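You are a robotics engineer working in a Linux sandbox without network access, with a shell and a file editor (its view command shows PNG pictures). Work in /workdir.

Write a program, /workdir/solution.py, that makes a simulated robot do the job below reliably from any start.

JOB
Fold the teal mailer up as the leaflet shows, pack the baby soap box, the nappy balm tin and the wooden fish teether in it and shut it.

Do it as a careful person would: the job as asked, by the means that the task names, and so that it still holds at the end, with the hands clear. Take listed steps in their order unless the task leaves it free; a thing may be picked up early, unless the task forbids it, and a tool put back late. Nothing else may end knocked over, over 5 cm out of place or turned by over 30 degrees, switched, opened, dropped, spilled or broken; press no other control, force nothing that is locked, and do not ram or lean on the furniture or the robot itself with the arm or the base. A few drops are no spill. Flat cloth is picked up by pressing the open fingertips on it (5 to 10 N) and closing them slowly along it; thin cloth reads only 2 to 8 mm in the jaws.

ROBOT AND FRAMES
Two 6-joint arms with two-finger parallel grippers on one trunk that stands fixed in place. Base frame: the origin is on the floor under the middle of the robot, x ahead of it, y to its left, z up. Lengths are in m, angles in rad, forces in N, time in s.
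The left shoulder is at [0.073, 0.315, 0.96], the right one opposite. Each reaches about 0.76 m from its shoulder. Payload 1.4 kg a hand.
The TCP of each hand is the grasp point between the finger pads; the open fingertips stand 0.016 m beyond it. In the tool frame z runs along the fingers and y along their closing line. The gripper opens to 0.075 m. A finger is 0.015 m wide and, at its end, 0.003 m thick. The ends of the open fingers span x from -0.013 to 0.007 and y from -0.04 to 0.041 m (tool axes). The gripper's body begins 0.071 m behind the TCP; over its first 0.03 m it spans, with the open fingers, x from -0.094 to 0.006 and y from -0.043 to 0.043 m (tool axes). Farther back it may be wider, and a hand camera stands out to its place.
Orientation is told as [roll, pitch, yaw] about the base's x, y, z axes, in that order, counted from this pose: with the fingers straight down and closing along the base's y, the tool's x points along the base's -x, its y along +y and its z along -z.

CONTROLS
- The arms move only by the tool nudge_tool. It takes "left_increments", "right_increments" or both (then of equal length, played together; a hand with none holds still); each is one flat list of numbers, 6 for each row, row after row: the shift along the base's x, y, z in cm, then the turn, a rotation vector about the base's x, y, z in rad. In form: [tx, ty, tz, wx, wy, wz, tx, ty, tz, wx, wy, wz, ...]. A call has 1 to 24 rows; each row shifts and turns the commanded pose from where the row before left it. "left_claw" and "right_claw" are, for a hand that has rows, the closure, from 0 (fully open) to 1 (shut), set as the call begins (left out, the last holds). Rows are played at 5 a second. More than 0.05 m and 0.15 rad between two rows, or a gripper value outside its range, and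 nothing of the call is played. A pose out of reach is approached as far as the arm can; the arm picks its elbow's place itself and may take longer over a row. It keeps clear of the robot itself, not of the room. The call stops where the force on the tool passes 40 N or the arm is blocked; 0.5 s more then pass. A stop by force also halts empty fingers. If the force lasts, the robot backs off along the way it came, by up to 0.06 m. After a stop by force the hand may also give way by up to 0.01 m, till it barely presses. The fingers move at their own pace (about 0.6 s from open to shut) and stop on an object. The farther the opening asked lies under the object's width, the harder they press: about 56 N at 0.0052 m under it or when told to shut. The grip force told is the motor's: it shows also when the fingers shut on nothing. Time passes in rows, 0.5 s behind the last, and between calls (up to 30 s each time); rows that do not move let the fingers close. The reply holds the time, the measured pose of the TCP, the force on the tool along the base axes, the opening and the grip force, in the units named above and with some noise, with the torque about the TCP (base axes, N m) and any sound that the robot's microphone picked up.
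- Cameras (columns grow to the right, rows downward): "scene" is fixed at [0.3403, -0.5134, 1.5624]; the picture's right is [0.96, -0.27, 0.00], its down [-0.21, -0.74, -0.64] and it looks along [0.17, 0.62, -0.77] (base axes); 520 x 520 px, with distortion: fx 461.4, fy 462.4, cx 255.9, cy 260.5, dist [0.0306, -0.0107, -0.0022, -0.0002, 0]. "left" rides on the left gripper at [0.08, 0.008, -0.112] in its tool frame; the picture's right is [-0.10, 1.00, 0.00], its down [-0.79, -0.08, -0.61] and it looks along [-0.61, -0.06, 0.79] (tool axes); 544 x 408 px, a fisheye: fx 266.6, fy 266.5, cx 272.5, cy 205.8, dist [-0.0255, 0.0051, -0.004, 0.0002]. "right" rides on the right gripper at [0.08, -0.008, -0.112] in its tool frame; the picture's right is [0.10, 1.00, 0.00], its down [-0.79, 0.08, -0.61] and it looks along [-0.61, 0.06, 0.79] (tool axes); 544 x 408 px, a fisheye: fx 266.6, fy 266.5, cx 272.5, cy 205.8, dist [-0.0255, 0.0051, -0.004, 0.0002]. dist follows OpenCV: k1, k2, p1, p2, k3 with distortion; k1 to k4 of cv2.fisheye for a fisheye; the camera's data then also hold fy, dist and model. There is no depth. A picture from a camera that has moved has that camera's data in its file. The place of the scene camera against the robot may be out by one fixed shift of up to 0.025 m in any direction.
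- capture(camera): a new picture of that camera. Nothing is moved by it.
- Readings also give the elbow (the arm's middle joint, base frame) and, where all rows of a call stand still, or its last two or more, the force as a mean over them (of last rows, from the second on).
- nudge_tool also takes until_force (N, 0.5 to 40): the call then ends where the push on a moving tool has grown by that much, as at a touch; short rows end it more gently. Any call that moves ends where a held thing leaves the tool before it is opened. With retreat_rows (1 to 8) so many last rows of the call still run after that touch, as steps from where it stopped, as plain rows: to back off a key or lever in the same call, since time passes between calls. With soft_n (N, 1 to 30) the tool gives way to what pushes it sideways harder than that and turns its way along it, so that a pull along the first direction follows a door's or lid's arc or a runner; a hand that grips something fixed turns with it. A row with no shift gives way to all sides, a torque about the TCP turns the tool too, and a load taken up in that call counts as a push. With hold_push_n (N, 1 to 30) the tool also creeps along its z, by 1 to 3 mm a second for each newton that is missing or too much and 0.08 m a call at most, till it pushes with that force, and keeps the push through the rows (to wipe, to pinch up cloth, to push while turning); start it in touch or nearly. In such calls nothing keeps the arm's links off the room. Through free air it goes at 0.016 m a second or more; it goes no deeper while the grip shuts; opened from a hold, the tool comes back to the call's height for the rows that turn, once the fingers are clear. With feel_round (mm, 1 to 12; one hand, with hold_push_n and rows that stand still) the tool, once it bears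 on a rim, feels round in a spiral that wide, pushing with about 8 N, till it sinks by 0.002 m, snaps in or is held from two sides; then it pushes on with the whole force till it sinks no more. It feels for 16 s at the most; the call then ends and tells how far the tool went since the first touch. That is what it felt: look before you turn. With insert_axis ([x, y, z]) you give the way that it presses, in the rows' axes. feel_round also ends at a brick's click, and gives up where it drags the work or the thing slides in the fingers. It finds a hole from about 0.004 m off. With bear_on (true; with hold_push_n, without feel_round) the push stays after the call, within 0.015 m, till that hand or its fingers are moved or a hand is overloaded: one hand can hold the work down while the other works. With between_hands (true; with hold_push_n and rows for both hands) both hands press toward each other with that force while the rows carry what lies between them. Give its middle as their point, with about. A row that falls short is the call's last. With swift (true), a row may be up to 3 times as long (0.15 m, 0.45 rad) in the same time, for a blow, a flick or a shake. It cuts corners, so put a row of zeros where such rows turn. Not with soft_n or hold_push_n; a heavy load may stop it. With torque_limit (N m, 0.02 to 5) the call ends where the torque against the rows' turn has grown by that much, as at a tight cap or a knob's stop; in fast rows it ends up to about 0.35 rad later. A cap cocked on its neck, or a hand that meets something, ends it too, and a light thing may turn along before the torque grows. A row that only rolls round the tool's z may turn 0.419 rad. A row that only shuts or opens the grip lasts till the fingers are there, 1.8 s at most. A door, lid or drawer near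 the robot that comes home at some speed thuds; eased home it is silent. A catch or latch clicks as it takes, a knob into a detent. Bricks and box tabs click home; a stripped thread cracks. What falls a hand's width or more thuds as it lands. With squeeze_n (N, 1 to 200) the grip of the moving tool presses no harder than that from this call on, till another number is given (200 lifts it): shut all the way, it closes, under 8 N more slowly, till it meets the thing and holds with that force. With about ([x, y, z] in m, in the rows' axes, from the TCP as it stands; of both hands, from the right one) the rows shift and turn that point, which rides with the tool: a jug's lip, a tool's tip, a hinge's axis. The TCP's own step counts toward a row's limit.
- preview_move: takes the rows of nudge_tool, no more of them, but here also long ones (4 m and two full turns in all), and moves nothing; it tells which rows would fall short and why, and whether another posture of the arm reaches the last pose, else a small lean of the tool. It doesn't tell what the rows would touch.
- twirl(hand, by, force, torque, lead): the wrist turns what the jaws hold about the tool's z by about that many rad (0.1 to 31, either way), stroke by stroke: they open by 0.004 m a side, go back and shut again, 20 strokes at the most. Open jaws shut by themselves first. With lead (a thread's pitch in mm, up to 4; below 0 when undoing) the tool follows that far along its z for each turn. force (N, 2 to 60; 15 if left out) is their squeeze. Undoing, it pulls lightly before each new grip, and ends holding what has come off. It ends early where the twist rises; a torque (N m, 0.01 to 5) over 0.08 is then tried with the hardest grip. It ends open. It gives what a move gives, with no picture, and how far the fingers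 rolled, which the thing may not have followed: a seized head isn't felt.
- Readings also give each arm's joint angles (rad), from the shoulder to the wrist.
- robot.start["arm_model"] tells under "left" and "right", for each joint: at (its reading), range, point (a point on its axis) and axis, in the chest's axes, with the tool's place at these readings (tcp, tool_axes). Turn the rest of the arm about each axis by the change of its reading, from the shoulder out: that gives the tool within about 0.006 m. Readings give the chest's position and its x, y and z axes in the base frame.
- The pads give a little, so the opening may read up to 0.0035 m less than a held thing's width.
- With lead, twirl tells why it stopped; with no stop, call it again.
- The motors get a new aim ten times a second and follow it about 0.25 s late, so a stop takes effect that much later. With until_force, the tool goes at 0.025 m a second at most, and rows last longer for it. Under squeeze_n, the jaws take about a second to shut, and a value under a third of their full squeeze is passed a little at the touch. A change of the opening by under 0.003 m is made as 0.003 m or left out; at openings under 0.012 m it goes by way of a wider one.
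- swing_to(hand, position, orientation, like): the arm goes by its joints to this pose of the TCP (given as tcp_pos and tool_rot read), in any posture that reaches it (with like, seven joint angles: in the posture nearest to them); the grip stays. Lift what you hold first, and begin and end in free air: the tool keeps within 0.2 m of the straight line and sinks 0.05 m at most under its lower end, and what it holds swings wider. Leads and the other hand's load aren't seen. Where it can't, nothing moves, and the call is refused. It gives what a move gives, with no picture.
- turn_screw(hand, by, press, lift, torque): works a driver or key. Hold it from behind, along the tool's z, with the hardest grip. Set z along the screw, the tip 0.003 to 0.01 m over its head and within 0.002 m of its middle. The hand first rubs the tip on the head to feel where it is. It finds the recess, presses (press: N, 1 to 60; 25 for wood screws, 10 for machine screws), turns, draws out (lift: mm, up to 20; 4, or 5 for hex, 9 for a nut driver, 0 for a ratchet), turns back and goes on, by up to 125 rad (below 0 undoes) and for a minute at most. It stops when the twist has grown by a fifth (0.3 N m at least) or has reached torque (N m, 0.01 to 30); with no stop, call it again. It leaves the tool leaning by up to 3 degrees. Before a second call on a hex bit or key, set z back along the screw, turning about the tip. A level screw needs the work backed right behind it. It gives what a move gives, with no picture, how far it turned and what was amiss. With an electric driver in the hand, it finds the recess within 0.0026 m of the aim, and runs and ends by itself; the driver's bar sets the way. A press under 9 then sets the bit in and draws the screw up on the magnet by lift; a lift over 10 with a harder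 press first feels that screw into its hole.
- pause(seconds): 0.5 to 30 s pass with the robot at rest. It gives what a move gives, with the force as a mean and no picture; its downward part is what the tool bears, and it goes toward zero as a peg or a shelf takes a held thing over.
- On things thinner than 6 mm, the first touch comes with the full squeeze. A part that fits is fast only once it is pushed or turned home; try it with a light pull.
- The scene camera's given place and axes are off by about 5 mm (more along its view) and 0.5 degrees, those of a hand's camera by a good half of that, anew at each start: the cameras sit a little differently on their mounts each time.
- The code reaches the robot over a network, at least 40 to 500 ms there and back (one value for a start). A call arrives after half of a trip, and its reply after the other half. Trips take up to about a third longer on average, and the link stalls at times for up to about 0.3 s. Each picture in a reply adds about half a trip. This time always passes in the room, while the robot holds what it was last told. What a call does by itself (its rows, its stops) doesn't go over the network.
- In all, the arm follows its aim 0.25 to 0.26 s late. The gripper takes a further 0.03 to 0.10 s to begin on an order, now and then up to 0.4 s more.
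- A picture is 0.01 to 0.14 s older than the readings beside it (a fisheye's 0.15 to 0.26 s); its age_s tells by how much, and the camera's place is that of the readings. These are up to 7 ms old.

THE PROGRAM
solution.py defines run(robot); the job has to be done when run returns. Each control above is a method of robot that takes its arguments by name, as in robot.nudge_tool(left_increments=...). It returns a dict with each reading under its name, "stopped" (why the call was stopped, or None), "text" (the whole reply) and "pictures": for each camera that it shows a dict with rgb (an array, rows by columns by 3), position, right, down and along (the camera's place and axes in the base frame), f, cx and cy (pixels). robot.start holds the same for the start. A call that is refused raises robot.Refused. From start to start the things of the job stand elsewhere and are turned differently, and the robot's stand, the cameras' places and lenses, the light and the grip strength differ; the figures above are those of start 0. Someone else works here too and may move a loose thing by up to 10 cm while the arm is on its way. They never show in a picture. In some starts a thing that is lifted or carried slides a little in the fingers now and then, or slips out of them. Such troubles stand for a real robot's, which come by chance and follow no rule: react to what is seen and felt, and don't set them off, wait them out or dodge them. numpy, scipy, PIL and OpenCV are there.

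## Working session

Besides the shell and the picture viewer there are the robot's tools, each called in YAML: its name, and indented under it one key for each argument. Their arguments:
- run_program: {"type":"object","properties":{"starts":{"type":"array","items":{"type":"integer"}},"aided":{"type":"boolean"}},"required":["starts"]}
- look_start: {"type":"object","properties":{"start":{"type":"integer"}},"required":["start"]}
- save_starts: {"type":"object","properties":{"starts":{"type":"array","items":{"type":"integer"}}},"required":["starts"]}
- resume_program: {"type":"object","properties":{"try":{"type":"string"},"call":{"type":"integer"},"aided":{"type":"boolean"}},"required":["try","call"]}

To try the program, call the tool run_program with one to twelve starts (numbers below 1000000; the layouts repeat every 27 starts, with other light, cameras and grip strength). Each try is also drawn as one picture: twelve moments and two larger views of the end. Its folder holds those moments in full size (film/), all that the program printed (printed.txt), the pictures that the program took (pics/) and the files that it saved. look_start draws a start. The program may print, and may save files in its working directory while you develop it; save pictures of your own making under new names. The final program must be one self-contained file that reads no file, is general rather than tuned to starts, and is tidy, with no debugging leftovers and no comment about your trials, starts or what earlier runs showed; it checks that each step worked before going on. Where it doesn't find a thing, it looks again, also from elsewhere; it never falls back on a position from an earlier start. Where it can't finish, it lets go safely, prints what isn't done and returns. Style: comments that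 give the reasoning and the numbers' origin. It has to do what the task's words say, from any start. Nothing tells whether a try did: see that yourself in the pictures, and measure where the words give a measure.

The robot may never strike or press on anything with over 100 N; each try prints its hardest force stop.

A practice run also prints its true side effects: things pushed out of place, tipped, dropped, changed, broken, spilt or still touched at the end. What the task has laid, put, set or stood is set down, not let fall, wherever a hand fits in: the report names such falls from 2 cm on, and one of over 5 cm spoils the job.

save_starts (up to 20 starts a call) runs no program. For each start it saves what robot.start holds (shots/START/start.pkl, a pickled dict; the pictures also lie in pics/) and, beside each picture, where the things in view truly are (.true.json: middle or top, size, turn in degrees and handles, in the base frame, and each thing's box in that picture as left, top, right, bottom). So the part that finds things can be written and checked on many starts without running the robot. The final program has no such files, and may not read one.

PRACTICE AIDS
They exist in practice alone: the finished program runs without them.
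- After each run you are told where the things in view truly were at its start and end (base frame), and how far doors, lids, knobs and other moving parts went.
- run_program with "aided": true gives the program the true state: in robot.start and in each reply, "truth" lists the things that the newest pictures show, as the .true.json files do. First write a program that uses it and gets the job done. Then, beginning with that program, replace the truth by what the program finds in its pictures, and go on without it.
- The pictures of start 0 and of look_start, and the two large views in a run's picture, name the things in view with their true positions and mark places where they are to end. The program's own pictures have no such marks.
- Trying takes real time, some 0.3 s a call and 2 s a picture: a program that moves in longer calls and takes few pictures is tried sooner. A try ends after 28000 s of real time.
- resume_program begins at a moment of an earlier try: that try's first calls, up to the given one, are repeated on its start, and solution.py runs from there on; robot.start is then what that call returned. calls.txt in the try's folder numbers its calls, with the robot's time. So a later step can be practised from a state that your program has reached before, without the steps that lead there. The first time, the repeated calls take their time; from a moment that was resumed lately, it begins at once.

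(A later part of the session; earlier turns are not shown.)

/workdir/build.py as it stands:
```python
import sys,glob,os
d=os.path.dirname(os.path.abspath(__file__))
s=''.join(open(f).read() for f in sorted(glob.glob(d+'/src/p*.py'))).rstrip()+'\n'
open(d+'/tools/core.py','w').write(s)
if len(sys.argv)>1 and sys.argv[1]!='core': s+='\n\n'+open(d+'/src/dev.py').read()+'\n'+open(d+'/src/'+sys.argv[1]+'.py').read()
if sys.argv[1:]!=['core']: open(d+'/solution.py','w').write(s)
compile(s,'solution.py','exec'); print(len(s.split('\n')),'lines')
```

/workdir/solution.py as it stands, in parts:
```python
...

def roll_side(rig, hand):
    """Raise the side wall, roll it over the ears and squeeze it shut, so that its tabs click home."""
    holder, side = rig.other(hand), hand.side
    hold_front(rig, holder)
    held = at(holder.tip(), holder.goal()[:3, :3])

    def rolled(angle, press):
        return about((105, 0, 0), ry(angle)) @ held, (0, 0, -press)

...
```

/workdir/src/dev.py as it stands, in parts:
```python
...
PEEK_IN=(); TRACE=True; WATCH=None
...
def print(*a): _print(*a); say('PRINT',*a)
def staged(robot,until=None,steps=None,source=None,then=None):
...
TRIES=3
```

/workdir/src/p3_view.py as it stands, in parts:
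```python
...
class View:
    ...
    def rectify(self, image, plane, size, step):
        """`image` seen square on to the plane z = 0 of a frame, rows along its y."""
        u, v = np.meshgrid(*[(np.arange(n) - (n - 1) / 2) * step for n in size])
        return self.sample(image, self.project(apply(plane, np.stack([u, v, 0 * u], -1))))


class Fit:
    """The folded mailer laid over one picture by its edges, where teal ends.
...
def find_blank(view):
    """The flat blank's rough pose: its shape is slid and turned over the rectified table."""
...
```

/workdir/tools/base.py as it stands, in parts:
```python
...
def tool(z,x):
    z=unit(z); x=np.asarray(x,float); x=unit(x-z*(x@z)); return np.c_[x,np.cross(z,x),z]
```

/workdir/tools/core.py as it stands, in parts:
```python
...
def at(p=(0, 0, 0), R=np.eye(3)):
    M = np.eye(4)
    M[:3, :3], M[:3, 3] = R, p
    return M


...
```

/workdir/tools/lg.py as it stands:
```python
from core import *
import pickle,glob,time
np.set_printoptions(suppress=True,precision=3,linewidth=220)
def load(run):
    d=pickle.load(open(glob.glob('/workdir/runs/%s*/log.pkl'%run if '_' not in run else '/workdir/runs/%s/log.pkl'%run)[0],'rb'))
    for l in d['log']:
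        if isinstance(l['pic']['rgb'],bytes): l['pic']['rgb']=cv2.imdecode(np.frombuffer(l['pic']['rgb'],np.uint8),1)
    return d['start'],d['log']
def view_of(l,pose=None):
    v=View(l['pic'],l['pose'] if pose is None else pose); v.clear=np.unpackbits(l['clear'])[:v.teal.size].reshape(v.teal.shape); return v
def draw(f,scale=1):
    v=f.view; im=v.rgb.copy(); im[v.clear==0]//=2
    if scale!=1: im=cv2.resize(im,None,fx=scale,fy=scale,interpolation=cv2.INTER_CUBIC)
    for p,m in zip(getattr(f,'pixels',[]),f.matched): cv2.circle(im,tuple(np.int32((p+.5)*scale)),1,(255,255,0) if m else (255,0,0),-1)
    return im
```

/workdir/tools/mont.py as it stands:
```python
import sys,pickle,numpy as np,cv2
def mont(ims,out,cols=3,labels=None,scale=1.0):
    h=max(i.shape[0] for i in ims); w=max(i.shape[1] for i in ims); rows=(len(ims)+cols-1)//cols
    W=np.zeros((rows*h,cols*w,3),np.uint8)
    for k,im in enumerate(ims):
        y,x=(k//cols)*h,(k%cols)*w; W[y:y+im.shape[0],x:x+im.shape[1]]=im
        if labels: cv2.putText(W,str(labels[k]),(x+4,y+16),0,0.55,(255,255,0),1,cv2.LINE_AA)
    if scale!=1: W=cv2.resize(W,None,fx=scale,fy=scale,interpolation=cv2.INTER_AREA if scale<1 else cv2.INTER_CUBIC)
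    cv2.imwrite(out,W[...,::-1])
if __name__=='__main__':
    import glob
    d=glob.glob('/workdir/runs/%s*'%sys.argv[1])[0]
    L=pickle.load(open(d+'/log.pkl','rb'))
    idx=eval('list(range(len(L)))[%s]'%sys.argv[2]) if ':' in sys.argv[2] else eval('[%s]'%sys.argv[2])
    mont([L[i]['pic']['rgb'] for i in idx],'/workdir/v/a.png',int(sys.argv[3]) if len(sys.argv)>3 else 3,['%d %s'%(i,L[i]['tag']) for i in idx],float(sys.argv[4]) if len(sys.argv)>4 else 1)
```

```bash
cd /workdir; grep -n "" solution.py | sed -n '/^[0-9]*:def roll_side/,/has not locked/p' | cut -c1-60 | grep "hand\.\(move\|grip\|relax\)" | tr '\n' '|' | sed 's/  */ /g' | cut -c1-1500; echo; t(){ echo "--- $1 $2"; awk -v a=$2 -v b=$3 '{n=$1; sub("#","",n); if ($1=="!") n=$2} n+0>=a && n+0<=b' runs/105_start$1/log.txt | sed 's/roll_side//; s/  */ /g' | cut -c1-120; }; t 9 245 278; t 13 339 368; t 13 418 445
```

```text
1421: hand.move(pose((242, -10, 7), -90, 10, 45))|1423: hand.move(pose((208, -10, 7), -90, 10, 45), pose((2|1426: hand.move(by_inner_wall(25, 0, 0, 45), by_inner_wal|1428: hand.move(by_inner_wall(55, 0, 0, 30, 44), jaws=44,|1429: hand.move(by_inner_wall(75, 0, 0, 25, 44), by_inner|1433: hand.move(by_inner_wall(92, 0, 0, 20, 22, 32), jaws|1434: hand.move(*[by_inner_wall(*key, 22, 32) for key in|1437: hand.move((shift(hand.goal(), 0, 0, -8), (0, 0, -12|1438: hand.move(by_inner_wall(90, 55, 25, 0, 22, 32), ste|1439: hand.move(by_inner_wall(90, 55, 25, 0, 54, 32), jaw|1440: hand.move(by_inner_wall(90, 85, 30, 0, 54, 32), ste|1441: hand.move(by_inner_wall(90, 95, 45, 0, 44, 34), jaw|1443: hand.move(pose((83, -10, 25), -90, 20))|1445: hand.move(pose((u, -10, 27), -90, 20), jaws=jaw|1447: hand.move(pose((99, -10, 27), -90, 20), jaws=0, squ|1451: hand.move((M, (0, 0, -press)))|1452: hand.relax()|1454: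 hand.grip(26, squeeze_n=200)|1455: hand.move(pose((u, v, 80), -90, 20), step=20)|1457: hand.move(pose((u - 3, -5, 75), -55, -2), jaws=0)|1459: hand.move(shift(M, 0, 0, 30))|

--- 9 245
 #246 :1433 l [116 -9 96] lag [-2 -1 -2] F [1 0 2] op 22.4 
 #247 :1434 l [ 81 -11 68] lag [-5 1 -2] F [ 4 -3 3] op 22.4 
 #248 :1437 l [78 -7 63] lag [-2 -3 -6] F [ 0 0 18] op 22.4 
 #249 :1438 l [79 -9 70] lag [-2 -1 2] F [-1 2 -1] op 22.4 
 #250 :1439 l [93 -9 73] lag [ 1 -1 -1] F [-3 3 0] op 54.2 
 #251 :1440 l [ 92 -10 55] lag [ 2 0 -6] F [-1 0 4] op 54.6 
 #252 :1441 l [93 -9 40] lag [ 2 -1 -5] F [0 0 2] op 44.4 
 #253 :1443 l [84 -9 27] lag [-1 -1 -2] F [1 1 0] op 44.1 
 #254 :1445 l [ 94 -10 27] lag [-3 0 0] F [ 2 -3 -2] op 25.5 
 #255 :1445 l [97 -9 29] lag [-1 -1 -2] F [-1 3 0] op 18.5 
 #256 :1447 l [99 -9 28] lag [ 0 -1 -1] F [ 2 -3 0] op 17.8 
 #257 :1451 l [99 -7 30] lag [ 0 -2 -1] F [ 0 1 12] op 17.5 
 #258 :1451 l [99 -8 29] lag [0 1 0] F [ 0 0 17] op 17.1 
 #259 :1451 l [99 -9 28] lag [0 1 2] F [-1 2 21] op 17.5 
 #260 :1451 l [98 -8 26] lag [ 1 -1 2] F [-2 3 24] op 18.2 
 #261 :1451 l [ 99 -11 21] lag [0 3 5] F [ 0 2 25] op 18.2 
 #262 relax:834 l [99 -9 23] lag [ 0 -2 -2] F [ 2 -3 0] op 17.1 
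 #263 :1454 l [98 -9 24] lag [ 1 -2 -3] F [0 1 0] op 26.2 
 #264 :1455 l [99 -9 81] lag [ 0 0 -1] F [ 0 0 -1] op 26.2 
 #265 :1457 l [98 -5 77] lag [-2 0 -2] F [ 3 -4 0] op 0.0 
#274 touch left [96.7 -4.7 53.1] F [-1. 1. 0.]
 #275 :1459 l [98 -3 83] lag [-1 -2 0] F [-1 4 -2] op 0.0 
#278 look left 165/219 err (10 2 -0.1) moved (6 1 -0.1) back 82/81 lid -34/-26 ol 23/40? tl 70/51 il 50/49 | off: 
--- 13 339
 #340 :1433 l [116 -9 94] lag [-2 -1 1] F [1 0 0] op 21.5 
 #341 :1434 l [82 -9 69] lag [-5 -1 -3] F [ 4 -2 3] op 21.5 
 #342 :1437 l [79 -6 66] lag [-3 -4 -8] F [ 1 -1 23] op 21.7 
 #343 :1438 l [80 -8 71] lag [-2 -2 1] F [-1 3 0] op 21.5 
 #344 :1439 l [93 -9 72] lag [ 1 -1 0] F [-1 0 1] op 53.7 
 #345 :1440 l [92 -9 54] lag [ 1 -1 -5] F [ 0 -2 4] op 53.7 
 #346 :1441 l [92 -8 38] lag [ 3 -2 -3] F [-1 0 2] op 43.7 
 #347 :1443 l [84 -9 26] lag [-1 -1 -1] F [0 3 0] op 44.0 
 #348 :1445 l [94 -9 27] lag [-3 -1 0] F [ 2 -2 -1] op 25.0 
 ! 349 stopped in row 2 (left hand): the held thing left the tool; the commanded pose is now the measured one
 #350 :1445 l [96 -9 28] lag [ 0 -1 -1] F [1 1 5] op 17.0 
 #351 :1447 l [97 -9 28] lag [ 2 -1 -1] F [ 2 -2 6] op 16.5 
 #352 :1451 l [96 -9 28] lag [ 1 -1 0] F [ 2 -1 15] op 16.8 
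 #353 :1451 l [96 -8 25] lag [0 0 3] F [ 2 2 19] op 17.3 
 #354 :1451 l [100 -16 9] lag [-4 8 15] F [2 3 8] op 11.5 
 #355 relax:834 l [102 -18 8] lag [-2 2 2] F [ 5 -3 1] op 9.5 
 #356 :1454 l [ 99 -18 8] lag [1 2 2] F [ 3 -2 1] op 26.5 
 #357 :1455 l [ 99 -19 76] lag [4 1 4] F [-1 0 -1] op 26.5 
 #358 :1457 l [97 -6 73] lag [3 1 2] F [ 1 -3 -1] op 0.0 
 ! 362 heard: click, click
#364 touch left [96.9 -5.6 63.8] F [-1. 1. 24.]
 #365 :1459 l [95 -7 90] lag [1 1 3] F [ 3 -3 1] op 0.0 
#368 look left 155/169 err (1 2 0.2) moved (-3 1 0.0) back 87/88 lid -27/-26 ol 90/90? tl 90/93 il 90/86 | off: 
--- 13 418
 #419 :1433 r [115 -8 93] lag [-1 -2 1] F [1 3 0] op 21.5 
 #420 :1434 r [ 81 -10 67] lag [-4 0 -2] F [ 4 -2 2] op 21.5 
 #421 :1437 r [78 -7 60] lag [-1 -3 -3] F [ 0 2 16] op 21.7 
 #422 :1438 r [78 -9 72] lag [-1 -1 0] F [-2 3 0] op 21.5 
 #423 :1439 r [93 -9 72] lag [ 1 -1 0] F [-2 2 0] op 53.5 
 #424 :1440 r [91 -9 59] lag [ 2 -1 -10] F [ 2 -3 14] op 53.5 
 #425 :1441 r [94 -9 56] lag [ 0 -1 -21] F [ 0 -2 32] op 45.0 
 ! 426 stopped in row 2 (right hand): the force on the tool passed its limit at 50 N (the readings are from after the st
 #426 :1443 r [95 -9 59] lag [0 0 0] F [ 0 -3 16] op 44.5 
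 #427 relax:834 l [ 41 -55 39] lag [0 1 0] F [ 2 -2 4] op 2.5 
 #428 let_go:1686 l [ 42 -55 37] lag [-1 0 2] F [ 1 -1 2] op 24.5 
 #429 let_go:1687 l [ 43 -57 93] lag [-3 3 6] F [ 0 0 -2] op 24.5 
 #430 relax:834 r [ 95 -10 58] lag [0 1 1] F [ 1 -2 5] op 44.7 
 #431 let_go:1686 r [ 95 -10 58] lag [0 1 0] F [ 1 -1 5] op 44.7 
 #432 let_go:1687 r [ 94 -12 114] lag [1 3 5] F [-1 0 -1] op 44.5 
 #433 let_go:1689 l [ 43 -57 125] lag [-2 2 5] F [1 0 0] op 24.5 
 #434 let_go:1689 l [331 -56 195] lag [-1 2 5] F [ 0 -2 -1] op 24.5 
 #435 let_go:1689 r [ 94 -12 125] lag [1 3 5] F [ 0 1 -2] op 44.5 
 #436 let_go:1689 r [330 -57 196] lag [1 3 4] F [ 0 -3 -1] op 44.5 
#439 look hold_front left 231/277 err (0 1 -0.1) moved (-0 2 -1.1) front 87/89 back 88/88 lid -31/-29 | off: tr 7/50 or 
 #441 hold_front:1354 l [ 48 -60 94] lag [-3 0 2] F [0 1 1] op 29.5 
 #442 hold_front:1355 l [ 47 -57 38] lag [-2 1 0] F [0 0 1] op 29.5 
 #443 hold_front:1356 l [ 47 -57 37] lag [-2 1 1] F [ 1 -2 1] op 2.5 
```

```bash
cd /workdir; for r in 094 097 100; do echo "--- $r"; grep "roll_side:\|click" runs/${r}_start13/log.txt | sed 's/roll_side//; s/  */ /g; s/box(.*//' | cut -c1-130 | sed -n '9,27p'; done; grep "==== roll" runs/105_*/log.txt
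```

```text
--- 094
--- 097
 #352 :1374 l [115 -10 96] lag [-2 0 -1] F [ 2 -2 1] op 22.2 il=4 tl=6 ol=87 back=80 
 #354 :1375 l [ 81 -10 68] lag [-4 0 -2] F [ 4 -3 3] op 22.2 il=24 tl=62 ol=90 back=81 
 #356 :1378 l [77 -8 66] lag [-1 -2 -9] F [ 0 -2 24] op 22.2 il=21 tl=75 ol=90 back=82 
 #358 :1379 l [80 -9 70] lag [-2 -1 2] F [1 0 0] op 22.2 il=15 tl=67 ol=90 back=82 
 #360 :1380 l [93 -8 73] lag [ 1 -2 -1] F [-3 3 0] op 54.2 il=17 tl=73 ol=81 back=82 
 #362 :1381 l [90 -8 54] lag [ 3 -2 -5] F [-1 1 5] op 54.2 il=35 tl=76 ol=84 back=83 
 #364 :1382 l [91 -9 39] lag [ 3 -1 -4] F [0 0 2] op 44.2 il=47 tl=84 ol=87 back=84 
 #366 :1384 l [83 -9 24] lag [ 0 -1 -2] F [-2 1 1] op 44.5 il=48 tl=91 ol=89 back=84 
 #368 :1386 l [92 -8 21] lag [-1 -2 -1] F [-2 1 1] op 26.5 il=63 tl=95 ol=90 back=85 
 #371 :1386 l [96 -9 20] lag [ 0 -1 0] F [0 2 2] op 17.3 il=95 tl=76 ol=89 back=86 
 #373 :1386 l [ 98 -10 20] lag [2 0 0] F [-1 1 4] op 11.0 il=111 tl=69 ol=90 back=86 
 #375 :1388 l [ 98 -11 19] lag [2 1 1] F [0 0 0] op 26.0 il=96 tl=70 ol=89 back=86 
 #377 :1389 l [ 98 -14 80] lag [0 4 3] F [ 1 -1 -2] op 26.0 il=60 tl=52 ol=52 back=85 
 #379 :1390 l [ 98 -12 81] lag [1 2 2] F [ 1 -1 -1] op 2.0 il=60 tl=52 ol=52 back=85 
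 #387 :1392 l [93 -4 92] lag [0 2 3] F [-2 4 -1] op 2.0 il=60 tl=50 ol=52 back=85 
--- 100
 #352 :1377 l [116 -11 95] lag [-2 1 -1] F [1 1 1] op 22.2 il=4 tl=7 ol=87 back=80 
 #354 :1378 l [ 81 -10 68] lag [-4 0 -2] F [ 3 -3 3] op 22.2 il=24 tl=62 ol=90 back=81 
 #356 :1381 l [78 -7 67] lag [-1 -3 -9] F [ 0 -1 25] op 22.2 il=20 tl=75 ol=90 back=82 
 #358 :1382 l [80 -9 71] lag [-2 -1 1] F [1 0 0] op 22.2 il=16 tl=66 ol=90 back=82 
 #360 :1383 l [92 -8 73] lag [ 1 -2 -1] F [-2 3 1] op 54.2 il=17 tl=72 ol=82 back=82 
 #362 :1384 l [91 -9 54] lag [ 2 -1 -5] F [-2 -1 4] op 54.2 il=34 tl=77 ol=84 back=83 
 #364 :1385 l [92 -9 38] lag [ 3 -1 -3] F [ 1 -2 3] op 44.2 il=44 tl=88 ol=88 back=84 
 #366 :1387 l [83 -9 27] lag [ 0 -1 -2] F [-1 3 2] op 44.2 il=47 tl=90 ol=88 back=84 
 #368 :1389 l [92 -8 27] lag [-1 -2 0] F [-1 2 -1] op 27.0 il=63 tl=92 ol=90 back=85 
 #371 :1389 l [95 -9 26] lag [ 1 -1 1] F [-1 3 0] op 17.3 il=93 tl=76 ol=90 back=85 
 #373 :1391 l [97 -9 26] lag [ 2 -1 1] F [0 2 2] op 14.0 il=101 tl=71 ol=90 back=85 
 #375 :1395 l [97 -9 26] lag [ 0 -1 1] F [ 3 0 12] op 12.5 il=106 tl=69 ol=90 back=85 
 #377 :1395 l [ 99 -15 16] lag [-3 6 10] F [1 1 7] op 9.2 il=104 tl=76 ol=90 back=85 
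 ! 378 heard: click, click
 #379 :1395 l [ 98 -17 7] lag [1 2 9] F [ 0 3 10] op 9.5 il=100 tl=81 ol=90 back=87 
 #381 :1396 l [ 99 -17 6] lag [-1 1 2] F [ 3 -2 -1] op 9.2 il=100 tl=81 ol=90 back=88 
 #383 :1398 l [101 -17 6] lag [-3 1 1] F [1 0 1] op 26.2 il=99 tl=80 ol=90 back=88 
 #385 :1399 l [ 97 -19 66] lag [2 1 4] F [ 0 1 -3] op 26.2 il=99 tl=80 ol=90 back=88 
 #387 :1400 l [ 97 -18 66] lag [2 1 3] F [ 0 0 -1] op 4.5 il=99 tl=80 ol=90 back=88 
runs/105_start0/log.txt:==== roll_side_left at call 275, t=420, real 461
runs/105_start0/log.txt:==== roll_side_right at call 357, t=540, real 661
runs/105_start13/log.txt:==== roll_side_left at call 328, t=500, real 484
runs/105_start13/log.txt:==== roll_side_right at call 407, t=621, real 677
runs/105_start19/log.txt:==== roll_side_left at call 262, t=382, real 429
runs/105_start3/log.txt:==== roll_side_left at call 288, t=440, real 464
runs/105_start3/log.txt:==== roll_side_right at call 369, t=555, real 656
runs/105_start6/log.txt:==== roll_side_left at call 346, t=608, real 586
runs/105_start6/log.txt:==== roll_side_right at call 428, t=745, real 793
runs/105_start9/log.txt:==== roll_side_left at call 234, t=397, real 434
```

```bash
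cd /workdir; cat > src/x_r.py <<'E'
ORACLE=False; PEEK_IN=('roll',); TRIES=1; WATCH=[n+s for n in ('outer','top','inner','front ear','back ear') for s in(' left',' right')]+['back']
def run(robot):
    staged(robot,until='fold_ears_right')
E
python3 build.py x_r; cd tools; python3 - <<'E'
from lg import *
from mont import mont
st,log=load('105_start9')
L=[l for l in log if l['tag'] in('calibrate','sight_blank')]
ims=[]
for l in L[1:4]:
    ims.append(l['pic']['rgb'])
l=L[3]; v=view_of(l); f=Fit(v,find_blank(v),{},{},1e-3,(12,2.5)); M=f.error@f.box
ims=[v.rectify(v.rgb,M@at((150,0,2.8)),(600,500),.33)]
l=L[2]; v=view_of(l); f=Fit(v,find_blank(v),{},{},1e-3,(12,2.5)); M=f.error@f.box
ims+=[v.rectify(v.rgb,M@at((150,0,2.8)),(600,500),.33)]
mont(ims,'../v/a.png',2,['',''],1)
E
```

```text
1874 lines
```

View /workdir/v/a.png

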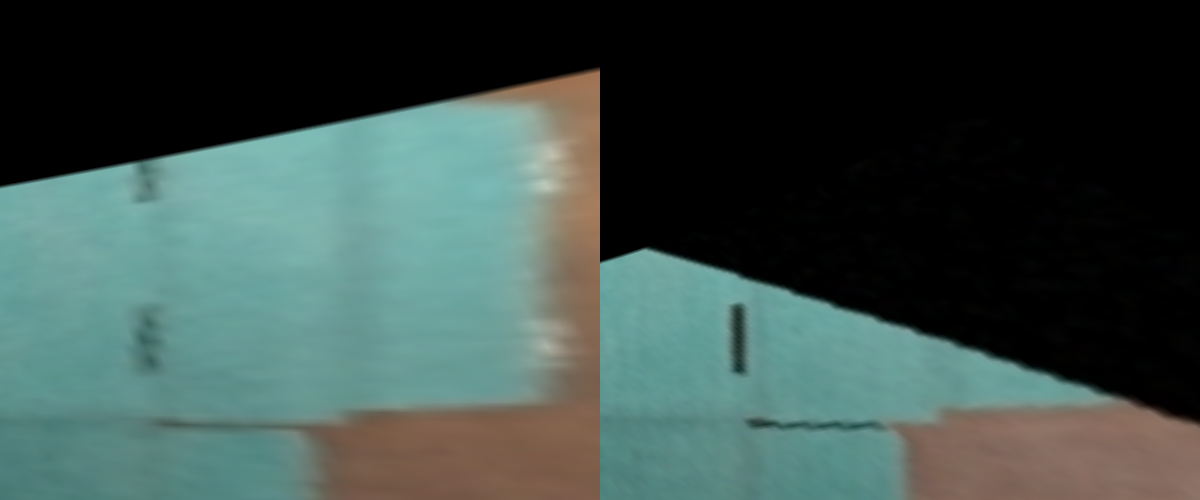

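resume_program:
  try: "105_start9"
  call: 234
  aided: true

```text
start 9: the program ran to its end; ended at 470 s after 73 calls; force stops 0; side effects: gift mailer front is still touched; picture: runs/106_start9/film.png
truly, at the start (base frame, m): teal mailer middle [0.333, 0.003, 0.741], turned -91.0 degrees; baby soap box middle [0.469, 0.451, 0.749], turned 64.0 degrees; teal mailer inside top [0.337, 0.003, 0.743], turned -91.0 degrees; nappy balm tin middle [0.491, 0.267, 0.749], turned -99.0 degrees; wooden fish teether middle [0.286, -0.413, 0.749], turned 152.0 degrees; teal mailer right outer wall middle [0.33, -0.13, 0.741], turned to -0.0 degrees (shut 90.0, open 0.0); teal mailer right wall top middle [0.329, -0.162, 0.741], turned to 0.0 degrees (shut 90.0, open 0.0); teal mailer right front ear middle [0.249, -0.119, 0.741], turned to -0.0 degrees (shut 90.0, open 0.0); teal mailer right back ear middle [0.412, -0.123, 0.741], turned to 0.0 degrees (shut 90.0, open 0.0); teal mailer right inner wall middle [0.329, -0.194, 0.741], turned to 0.0 degrees (shut 90.0, open 0.0); teal mailer front wall middle [0.25, 0.005, 0.741], turned to 0.0 degrees (shut 90.0, open 0.0); teal mailer back wall middle [0.416, 0.001, 0.741], turned to -0.0 degrees (shut 90.0, open 0.0); teal mailer left wall top middle [0.337, 0.167, 0.741], turned to 0.0 degrees (shut 90.0, open 0.0); teal mailer left outer wall middle [0.336, 0.135, 0.741], turned to -0.0 degrees (shut 90.0, open 0.0); teal mailer left front ear middle [0.254, 0.128, 0.741], turned to -0.0 degrees (shut 90.0, open 0.0); teal mailer left inner wall middle [0.338, 0.199, 0.741], turned to 0.0 degrees (shut 90.0, open 0.0)
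truly, at the end (base frame, m): teal mailer middle [0.422, -0.012, 0.741], turned -90.0 degrees; baby soap box middle [0.469, 0.451, 0.749], turned 64.0 degrees; teal mailer inside top [0.426, -0.012, 0.743], turned -90.0 degrees; nappy balm tin middle [0.572, 0.309, 0.749], turned -99.0 degrees; wooden fish teether middle [0.471, -0.368, 0.749], turned 179.0 degrees; teal mailer front wall middle [0.368, -0.012, 0.77], turned to 90.6 degrees (shut 90.0, open 0.0); teal mailer right front ear middle [0.368, -0.135, 0.769], turned to 0.0 degrees (shut 90.0, open 0.0); teal mailer right outer wall middle [0.422, -0.144, 0.742], turned to 0.8 degrees (shut 90.0, open 0.0); teal mailer back wall middle [0.477, -0.012, 0.771], turned to 87.8 degrees (shut 90.0, open 0.0); teal mailer right wall top middle [0.421, -0.177, 0.742], turned to 0.4 degrees (shut 90.0, open 0.0); teal mailer right back ear middle [0.484, -0.134, 0.769], turned to -18.8 degrees (shut 90.0, open 0.0); teal mailer lid middle [0.504, -0.012, 0.845], turned to -27.3 degrees (shut 90.0, open 0.0); teal mailer left wall top middle [0.422, 0.088, 0.799], turned to 91.7 degrees (shut 90.0, open 0.0); teal mailer left inner wall middle [0.422, 0.085, 0.771], turned to 87.6 degrees (shut 90.0, open 0.0); teal mailer right lid wing middle [0.5, -0.125, 0.848], turned to 11.8 degrees (shut 90.0, open 0.0); teal mailer right inner wall middle [0.421, -0.208, 0.743], turned to -0.0 degrees (shut 90.0, open 0.0)
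truly, parts that move: teal mailer right outer wall turns from 90 (shut) to 0 (open) degrees: -0 at the start, -0 to 2.8 on the way, 0.8 at the end; teal mailer right wall top turns from 90 (shut) to 0 (open) degrees: 0 at the start, 0 to 0.4 on the way, 0.4 at the end; teal mailer right front ear turns from 90 (shut) to 0 (open) degrees: -0 at the start, -0 to -0 on the way, 0 at the end; teal mailer right back ear turns from 90 (shut) to 0 (open) degrees: 0 at the start, -78.9 to 0.1 on the way, -18.8 at the end; teal mailer right inner wall turns from 90 (shut) to 0 (open) degrees: 0 at the start, 0 to 0 on the way, -0 at the end; teal mailer front wall turns from 90 (shut) to 0 (open) degrees: 0 at the start, 0 to 116.6 on the way, 90.6 at the end; teal mailer back wall turns from 90 (shut) to 0 (open) degrees: -0 at the start, -0 to 161.4 on the way, 87.8 at the end; teal mailer left wall top turns from 90 (shut) to 0 (open) degrees: 0 at the start, 0 to 92.6 on the way, 91.7 at the end
ok 307
```

```bash
cd /workdir; cat > r.sh <<'E'
#!/bin/bash
# r.sh run [from to]: roll trace
grep "roll_side\|click\|touch\|PRINT\|stopped" runs/$1/log.txt | sed 's/roll_side//; s/  */ /g; s/lag //; s/back=[0-9]*//; s/?//g; s/stopped in row.*left the tool.*/slip/' | cut -c1-150 | sed -n "${2:-1},${3:-99}p"
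E
chmod +x r.sh; ./r.sh 106_start9 11
```

```text
 #255 :1433 l [116 -10 96] [-3 0 -1] F [ 1 -1 0] op 22.4 ber=-19  tl=5 ol=88 fel=89 il=4 bel=89 box(-2 -1 0.1)
 #257 :1434 l [ 82 -11 68] [-6 1 -2] F [ 4 -4 4] op 22.4 ber=-19  tl=58 ol=90 fel=90 il=28 bel=91 box(-3 -1 0.2)
 #259 :1437 l [79 -7 65] [-3 -3 -7] F [ 1 0 19] op 22.4 ber=-19  tl=78 ol=90 fel=90 il=24 bel=92 box(-3 -1 0.2)
 #261 :1438 l [80 -9 71] [-3 -1 1] F [ 2 -2 0] op 22.4 ber=-19  tl=65 ol=90 fel=90 il=16 bel=90 box(-3 -1 0.2)
 #263 :1439 l [93 -9 73] [ 1 -1 -1] F [-2 3 1] op 54.2 ber=-19  tl=71 ol=82 fel=89 il=19 bel=88 box(-3 -1 0.2)
 #265 :1440 l [92 -9 55] [ 1 -1 -6] F [0 0 4] op 54.2 ber=-19  tl=78 ol=83 fel=89 il=31 bel=91 box(-3 -1 0.2)
 #267 :1441 l [92 -9 40] [ 2 -1 -5] F [-2 0 4] op 44.4 ber=-19  tl=87 ol=88 fel=89 il=41 bel=90 box(-3 -1 0.2)
 #269 :1443 l [85 -9 27] [-2 -1 -2] F [ 2 -2 1] op 45.1 ber=-19  tl=90 ol=90 fel=90 il=48 bel=93 box(-3 -1 0.2)
 #271 :1445 l [94 -7 28] [-3 -3 -1] F [-2 3 -1] op 26.2 ber=-19  tl=90 ol=90 fel=90 il=65 bel=92 box(-3 -1 0.2)
 #273 :1445 l [97 -8 28] [-1 -2 -1] F [-1 3 0] op 18.2 ber=-19  tl=82 ol=90 fel=90 il=83 bel=90 box(-3 -1 0.2)
 #275 :1447 l [99 -8 28] [ 0 -2 -1] F [-1 3 0] op 17.5 ber=-19  tl=81 ol=90 fel=90 il=85 bel=90 box(-3 -1 0.2)
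 #277 :1451 l [100 -7 28] [-1 0 0] F [ 1 -2 12] op 16.4 ber=-19  tl=78 ol=90 fel=90 il=90 bel=90 box(-3 -1 0.2)
 #279 :1451 l [99 -8 27] [0 0 1] F [ 0 -1 17] op 16.4 ber=-19  tl=78 ol=90 fel=90 il=90 bel=90 box(-3 -1 0.2)
 #281 :1451 l [100 -8 26] [0 0 1] F [-2 1 21] op 16.8 ber=-19  tl=78 ol=90 fel=90 il=90 bel=90 box(-3 -1 0.2)
 #283 :1451 l [100 -8 23] [0 0 2] F [-1 2 23] op 17.1 ber=-19  tl=78 ol=90 fel=90 il=90 bel=90 box(-3 -1 0.2)
 #285 :1451 l [104 -15 9] [-4 7 15] F [-3 3 8] op 9.1 ber=-19  tl=70 ol=90 fel=90 il=110 bel=90 box(-4 -1 0.2)
 #289 :1454 l [105 -15 10] [-1 0 -1] F [ 0 0 -2] op 26.2 ber=-19  tl=73 ol=90 fel=90 il=106 bel=90 box(-4 -1 0.2)
 #291 :1455 l [105 -15 80] [ 0 -1 0] F [ 1 0 -2] op 26.2 ber=-19  tl=74 ol=90 fel=90 il=105 bel=90 box(-4 -1 0.2)
 #293 :1457 l [104 -5 77] [-2 0 -2] F [ 2 -4 0] op 0.0 ber=-19  tl=74 ol=90 fel=90 il=105 bel=90 box(-4 -1 0.2)
 ! 298 heard: click, click
#300 touch left [101.5 -1.9 64.3] F [-2. 2. 20.]
 #302 :1459 l [103 -2 93] [-1 0 1] F [ 0 0 -1] op 0.0 ber=-19  tl=92 ol=90 fel=90 il=88 bel=89 box(-4 -1 0.2)
#305 look left 152/173 err (1 3 0.1) moved (-3 2 0.3) back 87/88 lid -27/-27 ol 90/90 tl 90/92 il 90/88 | off: 
PRINT ok 307
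```

```bash
cd /workdir; for s in 19 3 0 6; do echo "--- $s"; ./r.sh 105_start$s 1 200 | grep ":1437\|:1440\|:1441\|:1447\|:1451\|:1457\|touch [lr][a-z]* .9\|touch [lr][a-z]* .1\|click\|PRINT" | awk '{printf "%s", $0; if ($2!=":1457") printf ";"; else printf ";"} /touch|PRINT/{print ""}' | sed 's/ #[0-9]* :14/ /g; s/  */ /g; s/\[ /[/g' | cut -c1-620; done
```

```text
--- 19
#155 touch right [148.8 176. 4.5] F [1. -6. 2.];
#167 touch right [149.2 173.3 2.7] F [1. -2. 2.];
 37 l [80 -8 63] [-3 -2 -6] F [1 0 20] op 22.1 ; 40 l [92 -10 53] [2 0 -4] F [0 0 4] op 54.1 ; 41 l [92 -9 39] [2 -1 -4] F [-2 1 3] op 43.9 ; 47 l [102 -11 27] [-3 1 0] F [0 3 0] op 8.6 ; 51 l [101 -8 28] [1 -2 -1] F [-1 3 11] op 8.6 ; 51 l [103 -11 28] [-2 2 1] F [2 -2 17] op 8.6 ; 51 l [103 -11 27] [0 0 0] F [1 1 22] op 8.6 ; 51 l [105 -13 26] [-2 2 2] F [2 -1 25] op 8.6 ; 51 l [104 -13 24] [0 -1 2] F [0 1 29] op 8.6 ; 57 l [101 -7 77] [-1 2 -2] F [3 -4 0] op 0.0 ;#300 touch left [98.2 -5.7 66.2] F [-2. -1. 16.];
PRINT : the left side wall has not locked; trying again;
 37 l [60 -7 64] [17 -3 -6] F [-3 -2 15] op 21.8 ; 40 l [98 -11 56] [-5 1 -7] F [1 -1 8] op 54.6 ; 41 l [105 -12 38] [-11 2 -3] F [2 0 3] op 44.7 ; 47 l [100 -12 27] [-1 2 0] F [2 -3 1] op 2.6 ; 51 l [99 -10 29] [2 -2 -2] F [-1 2 11] op 2.3 ; 51 l [99 -10 27] [-1 0 1] F [1 0 16] op 2.3 ; 51 l [100 -10 26] [-1 1 1] F [1 0 22] op 2.3 ; 51 l [101 -11 23] [-1 0 3] F [1 2 26] op 2.3 ; 51 l [102 -13 21] [0 2 3] F [1 -2 31] op 2.3 ; 57 l [100 -7 76] [-2 2 -1] F [3 -4 0] op 0.0 ;#367 touch left [98.3 -5. 52. ] F [1. -1. 1.];
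PRINT FAILED in _left 372 Failed('the left side wall has not locked');
--- 3
#106 touch left [105.2 28.1 5.1] F [0. 0. 4.];
#123 touch left [90.3 7.4 4.9] F [-2. 3. 6.];
#184 touch right [149. 174.7 4.4] F [2. -6. 1.];
#195 touch right [148.5 170.9 2.7] F [1. -3. 3.];
 37 l [79 -8 65] [-3 -2 -8] F [1 -1 21] op 22.4 ; 40 l [91 -9 54] [3 -1 -4] F [0 -1 4] op 54.4 ; 41 l [93 -9 40] [1 -1 -5] F [-1 0 4] op 44.5 ; 47 l [100 -9 28] [-1 -1 -1] F [2 -2 0] op 14.6 ; 51 l [99 -7 29] [0 -2 -2] F [0 2 11] op 13.6 ; 51 l [99 -7 29] [0 1 0] F [-1 1 19] op 13.6 ; 51 l [101 -10 27] [-2 2 2] F [2 0 20] op 13.9 ; 51 l [104 -22 12] [-3 13 15] F [1 4 6] op 9.9 ; 51 l [102 -23 11] [2 1 2] F [-3 5 26] op 8.8 ; 57 l [101 -7 77] [0 2 -2] F [2 -5 0] op 0.0 ; ! 326 heard: click, click;#326 touch left [100. -3.2 64.4] F [1. -1. 20.];
 37 r [79 -8 59] [-3 -2 -2] F [1 -1 16] op 21.4 ; 40 r [92 -8 55] [1 -2 -6] F [1 0 6] op 54.4 ; 41 r [93 -9 37] [1 -1 -2] F [1 0 3] op 44.5 ; 47 r [98 -9 26] [1 -1 1] F [0 0 0] op 17.7 ; 51 r [98 -9 26] [0 0 0] F [2 -1 12] op 17.3 ; 51 r [97 -8 26] [1 0 0] F [0 -1 21] op 17.7 ; 51 r [98 -10 24] [0 2 2] F [0 0 22] op 18.0 ; 51 r [98 -11 21] [0 0 3] F [0 2 26] op 18.4 ; 51 r [97 -11 17] [1 0 3] F [-2 3 28] op 18.4 ; 57 r [95 -4 75] [-1 -1 0] F [1 -4 0] op 0.0 ;#406 touch right [92.5 -0.7 64.8] F [1. -3. 20.];
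PRINT : the right side wall has not locked; trying again;
 37 r [73 -7 65] [3 -3 -7] F [-1 -1 23] op 22.1 ; 40 r [94 -9 55] [-1 -1 -5] F [1 -2 8] op 54.1 ; 41 r [106 -10 36] [-11 0 -1] F [2 0 3] op 44.5 ; 47 r [100 -10 25] [-1 0 2] F [1 2 0] op 2.7 ; 51 r [100 -9 26] [0 -1 -1] F [2 0 15] op 2.4 ; 51 r [101 -9 25] [-1 0 1] F [1 -2 21] op 2.4 ; 51 r [101 -9 26] [0 0 0] F [-2 2 26] op 2.4 ; 51 r [103 -11 23] [-1 2 3] F [-1 1 26] op 2.4 ; 51 r [102 -10 22] [0 -1 1] F [-1 2 33] op 2.4 ; 57 r [101 -5 75] [-1 0 0] F [2 -4 0] op 0.0 ;#472 touch right [100.5 -4.5 51.5] F [-0. 1. 2.];
PRINT FAILED in _right 477 Failed('the right side wall has not locked');
--- 0
#92 touch left [157.9 75.9 4.4] F [-2. 2. 9.];
#111 touch left [91.8 44.2 5.6] F [2. -5. 4.];
#169 touch right [150.9 169.7 2.9] F [-1. 6. 4.];
#182 touch right [148.5 172.9 4.3] F [-1. -6. 2.];
 37 l [79 -7 65] [-3 -3 -7] F [0 1 22] op 22.5 ; 40 l [91 -10 53] [3 0 -4] F [0 -1 3] op 54.3 ; 41 l [92 -9 39] [3 -1 -4] F [-1 -1 4] op 44.4 ; 47 l [102 -10 27] [-3 0 0] F [3 -3 4] op 12.3 ; 51 l [101 -6 29] [1 -4 -2] F [-1 2 15] op 8.7 ; 51 l [103 -9 28] [-3 3 1] F [3 -3 20] op 8.7 ; 51 l [103 -9 28] [0 0 0] F [-1 1 25] op 8.7 ; 51 l [104 -11 25] [-1 2 3] F [-1 0 25] op 8.7 ; 51 l [105 -11 23] [-1 0 2] F [0 -1 32] op 8.7 ; 57 l [100 -5 76] [1 0 -1] F [2 -4 0] op 0.0 ; ! 312 heard: click, click;#314 touch left [98.4 -1. 64.3] F [0. 2. 19.];
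 37 r [79 -9 62] [-2 -1 -4] F [1 -1 19] op 21.9 ; 40 r [93 -10 52] [0 0 -3] F [1 -1 6] op 53.7 ; 41 r [92 -9 36] [3 -1 -1] F [-1 1 3] op 43.8 ; 47 r [99 -9 26] [0 -1 1] F [2 -1 -1] op 17.4 ; 51 r [98 -8 26] [1 0 0] F [1 -2 14] op 17.4 ; 51 r [97 -9 24] [1 0 2] F [1 0 18] op 18.0 ; 51 r [97 -9 21] [0 0 3] F [1 1 22] op 18.3 ; 51 r [99 -13 8] [-2 4 13] F [1 3 12] op 15.3 ; 57 r [100 -6 74] [-1 1 1] F [2 -3 0] op 0.0 ;#392 touch right [97.5 -2.5 65. ] F [-2. 3. 23.];
PRINT : the right side wall has not locked; trying again;
 37 r [81 -17 50] [-4 7 8] F [0 1 1] op 22.2 ; 40 r [95 -10 50] [-1 0 -1] F [-1 2 1] op 54.0 ; 41 r [95 -10 35] [0 0 0] F [1 0 1] op 44.1 ; 47 r [100 -11 25] [-1 1 2] F [-2 3 0] op 12.0 ; 51 r [100 -10 27] [0 -2 -2] F [1 1 19] op 8.7 ; 51 r [102 -11 26] [-2 2 1] F [2 -3 21] op 8.7 ; 51 r [103 -13 25] [-1 2 1] F [0 -3 26] op 8.7 ; 51 r [103 -13 22] [0 0 3] F [-2 1 27] op 8.7 ; 51 r [103 -15 21] [-1 2 2] F [1 -1 32] op 8.7 ; ! 446 heard: click, click; 57 r [102 -6 75] [-1 1 0] F [3 -3 0] op 0.0 ;#455 touch right [101.4 -3.8 64.1] F [-1. 2. 24.];
PRINT pack: a move was stopped (it fell short); trying again;
PRINT FAILED in pack_fish 516 Failed('a pose is out of the reach of the right arm');
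--- 6
#95 touch right [129.9 57.5 5.4] F [1. -2. 5.];
#112 touch right [106.4 8.2 4.6] F [1. 0. 7.];
#129 touch right [91.6 3.9 5. ] F [-0. 3. 5.];
#243 touch right [149.5 172.2 2.2] F [1. 2. 5.];
#254 touch right [148.9 174.8 4.2] F [-0. -1. 1.];
 37 l [80 -7 66] [-3 -3 -8] F [0 0 25] op 22.5 ; 40 l [91 -8 53] [2 -2 -4] F [0 -1 4] op 54.5 ; 41 l [91 -8 38] [3 -2 -4] F [0 0 4] op 44.5 ; 47 l [100 -8 27] [-1 -2 0] F [0 0 2] op 13.5 ; 51 l [101 -7 27] [0 -1 0] F [0 -1 12] op 12.3 ; 51 l [103 -9 20] [-3 2 7] F [-1 1 10] op 8.8 ; 51 l [104 -10 20] [0 1 0] F [-1 -3 23] op 8.8 ; 51 l [104 -11 19] [-1 1 2] F [-1 -1 26] op 8.8 ; 51 l [105 -12 16] [-1 1 2] F [-1 0 29] op 8.8 ; 57 l [100 -4 76] [-1 -1 -1] F [2 -3 0] op 0.0 ; ! 382 heard: click, click;#384 touch left [98.1 -0.3 64.3] F [-2. 2. 19.];
 37 r [80 -8 62] [-3 -2 -4] F [1 1 18] op 22.0 ; 40 r [94 -10 55] [-1 0 -5] F [0 -1 6] op 54.0 ; 41 r [93 -9 36] [1 -1 -1] F [0 -1 2] op 44.0 ; 47 r [98 -9 26] [1 -1 1] F [-2 3 0] op 18.5 ; 51 r [97 -7 27] [1 -2 -1] F [0 1 16] op 18.5 ; 51 r [98 -8 25] [0 1 2] F [0 -1 18] op 18.5 ; 51 r [98 -9 23] [0 1 2] F [0 0 22] op 19.2 ; 51 r [99 -11 12] [-1 2 11] F [-1 4 12] op 17.5 ; 57 r [101 -6 75] [-2 1 0] F [2 -4 -1] op 0.0 ; ! 462 heard: click, click;#464 touch right [99. -1.8 64.2] F [2. -4. 18.];
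PRINT pack: a pose is out of the reach of the left arm; trying again;
PRINT FAILED in pack_soap 513 Failed('a pose is out of the reach of the left arm');
```

```bash
cd /workdir; for s in 6 0; do echo "--- $s"; sed -n '/==== pack_soap/,$p' runs/105_start$s/log.txt | grep -v "^ *File\|^    [a-z~^]\|Traceback" | sed 's/  */ /g; s/lag //' | cut -c1-150 | head -48 | awk 'NR<=24 || /pack|!/'; done; grep -n "" solution.py | sed -n '/^[0-9]*:def pack/,/look(rig, hand, UPRIGHT, pose/p' | grep "hand\.\(move\|fly\|travel\|rise\)"
```

```text
--- 6
==== pack_soap at call 470, t=810, real 903
 #471 relax:834 l [ 42 -53 40] [ 1 -1 0] F [ 1 -2 -1] op 2.5 
 #472 pack:1500 l [ 41 -52 41] [ 1 -2 -1] F [ 1 -2 0] op 23.5 
 #473 pack:1500 l [ 66 -52 82] [ 1 -2 1] F [ 0 0 -2] op 23.5 
 #474 pack:1502 r [333 -60 200] [-3 -3 0] F [-1 2 0] op 0.0 
 #475 pack:1503 l [ 67 -53 127] [ 0 -2 3] F [ 0 0 -1] op 23.5 
#478 look pack left 281/332 err (2 2 0.1) moved (4 3 0.1) back 89/89 lid -29/-29 | off: 
 #480 sight_thing:1061 l [315 139 77] [-1 0 -2] F [0 2 1] op 75.0 
#482 seek soap 130 1.25 [563. 312.] err (-1 3 -1.2)
 #483 pick:1091 l [315 139 5] [0 0 0] F [-1 -3 2] op 75.0 
 #484 pick:1093 l [315 139 4] [0 0 1] F [ 0 -1 0] op 47.5 
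#484 picked baby soap box 47.5
 #485 pack:1511 l [314 137 31] [2 1 4] F [ 1 1 -2] op 47.5 
 #486 pack:1512 l [208 -20 32] [2 0 3] F [-1 2 -2] op 47.5 
 #487 pack:1513 l [208 -20 78] [2 0 2] F [-1 0 -2] op 47.5 
 #488 pack:1516 l [43 3 80] [-1 0 0] F [ 3 -2 -1] op 47.5 
 #489 pack:1519 l [44 1 8] [-2 2 0] F [ 3 -3 2] op 47.5 
 #490 release:1106 l [43 3 8] [-1 0 0] F [0 0 1] op 59.5 
#490 released soap(-42 3 12 y90 t0) balm(-420 -1 9 y142 t0) fish(425 92 9 y67 t0)
 #491 pack:1521 l [41 3 87] [1 0 1] F [ 1 0 -1] op 59.5 
#491 look FAILED pack a pose is out of the reach of the left arm fer=90? tr=94 or=90 front=90 ir=86? ber=90? wr=13 back=89 fel=90? lid=-29 ol=90 tl=92
PRINT pack: a pose is out of the reach of the left arm; trying again
 #492 relax:834 l [40 4 87] [ 1 -1 0] F [1 0 1] op 59.5 
 #493 let_go:1686 l [39 4 87] [ 2 -1 -1] F [ 1 -1 0] op 59.5 
#500 look pack left 299/349 err (2 2 0.1) moved (1 0 -0.1) back 89/89 lid -29/-29 | off: 
 #507 pack:1511 l [45 7 31] [-1 0 4] F [ 1 -1 -1] op 47.5 
 #508 pack:1512 l [211 -22 35] [-1 2 0] F [-1 3 -2] op 47.5 
 #509 pack:1513 l [211 -19 77] [-1 -1 3] F [ 0 0 -3] op 47.5 
 #510 pack:1516 l [-41 3 80] [-1 0 0] F [-2 4 -1] op 47.5 
 #511 pack:1519 l [-42 1 9] [ 0 2 -2] F [0 0 1] op 47.5 
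 #513 pack:1521 l [-42 3 85] [0 0 2] F [ 0 -1 -2] op 59.5 
#513 look FAILED pack a pose is out of the reach of the left arm fer=90? tr=94 or=90 front=90 ir=86 ber=90? wr=4 back=89 fel=90? lid=-28 ol=90 tl=92 b
--- 0
==== pack_soap at call 461, t=682, real 883
 #462 relax:834 l [ 39 -56 40] [1 1 0] F [ 0 1 -1] op 2.7 
 #463 pack:1500 l [ 38 -55 40] [ 1 0 -1] F [ 1 -1 -1] op 23.7 
 #464 pack:1500 l [ 64 -56 80] [1 0 3] F [ 0 1 -1] op 23.7 
 #465 pack:1502 r [328 -53 200] [-2 -1 0] F [1 1 1] op 0.0 
 #466 pack:1503 l [ 65 -55 127] [ 0 -1 3] F [ 0 -1 -1] op 23.7 
#469 look pack left 280/324 err (2 1 0.3) moved (3 -0 0.5) back 89/89 lid -29/-30 | off: 
 #471 sight_thing:1061 l [505 -27 76] [ 2 0 -1] F [1 0 1] op 75.0 
#473 seek soap 130 1.37 [394. 498.] err (3 -1 -1.6)
 #474 pick:1091 l [507 -27 6] [-1 1 -1] F [ 0 -1 2] op 75.0 
 #475 pick:1093 l [506 -26 5] [0 0 0] F [0 0 0] op 47.7 
#475 picked baby soap box 47.7
 #476 pack:1511 l [506 -27 33] [0 1 2] F [ 0 1 -3] op 47.7 
 #477 pack:1512 l [211 -21 34] [-1 1 1] F [ 0 2 -1] op 47.7 
 #478 pack:1513 l [211 -21 80] [-1 1 0] F [ 1 -2 -1] op 47.7 
 #479 pack:1516 l [43 1 80] [-1 2 0] F [ 1 -2 0] op 47.7 
 #480 pack:1519 l [42 2 10] [ 0 1 -2] F [ 1 -2 1] op 47.7 
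 #481 release:1106 l [42 2 9] [ 0 1 -1] F [-1 1 0] op 59.7 
#481 released soap(-39 2 12 y91 t0) balm(-358 118 9 y-5 t0) fish(299 137 9 y92 t0)
 #482 pack:1521 l [41 3 87] [1 0 1] F [-1 2 -2] op 59.7 
#485 look pack left 284/356 err (-3 -2 -0.1) moved (-5 -3 -0.4) back 88/89 lid -28/-30 | off: 
==== pack_fish at call 487, t=722, real 913
 #488 pack:1502 l [333 -63 202] [ 0 4 -2] F [0 1 0] op 59.7 
#491 look pack right 279/324 err (0 0 -0.4) moved (3 2 -0.3) back 89/89 lid -29/-30 | off: 
 #498 pack:1511 r [301 152 32] [ 0 -1 3] F [ 0 1 -2] op 45.3 
 #499 pack:1512 r [211 -21 32] [-1 1 3] F [-1 2 -2] op 45.3 
 #500 pack:1513 r [211 -20 78] [-1 0 2] F [ 0 -1 -3] op 45.3 
 #501 pack:1516 r [42 19 81] [ 0 -1 -1] F [ 3 -4 0] op 45.3 
 #502 pack:1519 r [41 18 8] [ 1 0 -1] F [ 1 -1 2] op 45.3 
 #504 pack:1521 r [42 19 85] [ 0 -1 3] F [ 0 0 -2] op 56.4 
 ! 512 right hand out of reach, approached as far as the arm can: row 8 (row 8: joint 4 at its end (1 is at the shoulder); short by 0.007 m and 0.035 
#512 look FAILED pack a move was stopped (it fell short) front=90 fer=90? fel=90? or=90? tr=91 ol=90 ir=88 tl=93 back=89 ber=90? il=86 bel=90? lid=-30
PRINT pack: a move was stopped (it fell short); trying again
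1503:    hand.rise(130)
1511:    hand.rise(35)
1512:    hand.fly(pose((210, -20, 35), -90, PACK_LEAN))
1513:    hand.rise(CARRY)
1516:    hand.travel(shift(down, 0, 0, CARRY - down[2, 3]))
1519:    hand.move(shift(down, 0, 0, 30), down, step=10)
1521:    hand.move(shift(down, 0, 0, CARRY), step=15)
```

```bash
cd /workdir; cat tools/rg.py; head -40 tools/mock.py; grep -h "look raise_front\|look fold_ears" runs/105_*/log.txt | head -0; cd tools; python3 - <<'E'
from lg import *
for s in (13,0,3,6,9,19):
    st,log=load('105_start%d'%s)
    print(s,[ (l['tag'][:9],int(l['guess'][0][0,3]),int(l['guess'][0][1,3])) for l in log if l.get('tag') in('raise_back','fold_ears','pack')][::2], log[-4].get('errors',[0]*9)[6:9] if 'errors' in log[-4] else '')
E
```

```text
from core import *
import pickle
np.set_printoptions(suppress=True,precision=2,linewidth=220)
def mkrig(start=0):
    st=pickle.load(open('/workdir/runs/097_start13/log.pkl','rb'))['start'] if 0 else pickle.load(open('/workdir/shots/%d/start.pkl'%start,'rb'))
    class R: start=st
    return Rig(R)
import sys; sys.path.insert(0,'/workdir/tools'); sys.path.insert(0,'/workdir')
from base import *
class Mock:
    class Refused(Exception): pass
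    def __init__(s,start=9,shift=(0,0,0)):
        s.start=pickle.load(open('/workdir/shots/%d/start.pkl'%start,'rb')); s._n=0
        s.truth=json.load(open('/workdir/shots/%d/pics/000_scene.true.json'%start))['things']; s.start['truth']=s.truth
        s.arm={h:Arm(s.start,h) for h in('left','right')}; s.q={h:q_of(s.start,h) for h in s.arm}; s.cmd={h:pose_of(s.start,h) for h in s.arm}; s.shift=np.array(shift)
    def reply(s,text=''):
        s._n+=1; r=dict(s.start); r['text']=text or 'time_s'; r['stopped']=None
        if s._n==6:
            for t in s.truth:
                for k in('centre','pivot'):
                    if k in t and 'mailer' in t['name']: t[k]=list(np.array(t[k])+s.shift)
        for h in s.arm:
            M=s.arm[h].fk(s.q[h]); r[h+'_tcp_pos']=M[:3,3]; r[h+'_tool_rot']=to_rpy(M[:3,:3]); r[h+'_joint angles']=np.insert(s.q[h],2,0)
        return r
    def nudge_tool(s,**k):
        for h in s.arm:
            for row in np.reshape(k.get(h+'_increments',[]),(-1,6)):
                s.cmd[h]=T(rv(row[3:])@s.cmd[h][:3,:3],s.cmd[h][:3,3]+row[:3]/100); s.q[h],e=s.arm[h].ik(s.cmd[h],s.q[h])
                if e>2e-3:
                    import traceback; print('MOCK short',h,round(e,4),s.cmd[h][:3,3],s.q[h],[x.lineno for x in traceback.extract_stack() if 'solution' in x.filename])
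        return s.reply()
    def pause(s,**k): return s.reply()
    def capture(s,camera): return s.reply()
if __name__=='__main__':
    import solution,io,contextlib,os
    os.chdir('/tmp'); o=io.StringIO()
    with contextlib.redirect_stdout(o): solution.run(Mock(9,(float(sys.argv[1]) if len(sys.argv)>1 else 0,0,0)))
    print('\n'.join([l for l in o.getvalue().split('\n') if 'MOCK' in l or 'unreach' in l or 'ABORT' in l or 'calls' in l][:20]))
13 [('raise_bac', 376, -3), ('fold_ears', 419, 0), ('fold_ears', 418, -7)] [-1.377  1.728 -2.06 ]
0 [('raise_bac', 410, 0), ('fold_ears', 420, 1), ('fold_ears', 419, -8), ('pack', 418, -5), ('pack', 414, -3)] [-9.026 -1.706  2.301]
3 [('raise_bac', 380, -1), ('fold_ears', 419, 1), ('fold_ears', 419, -6)] [ 2.022 -0.234 -2.166]
6 [('raise_bac', 385, 1), ('fold_ears', 419, 2), ('fold_ears', 420, -3), ('pack', 422, 0)] [3.34  0.06  1.077]
9 [('raise_bac', 373, -2), ('fold_ears', 415, 0)] [ 0.264 -1.847 -1.711]
19 [('raise_bac', 411, 0), ('fold_ears', 416, 3)] [-5.535  1.47   0.015]
```

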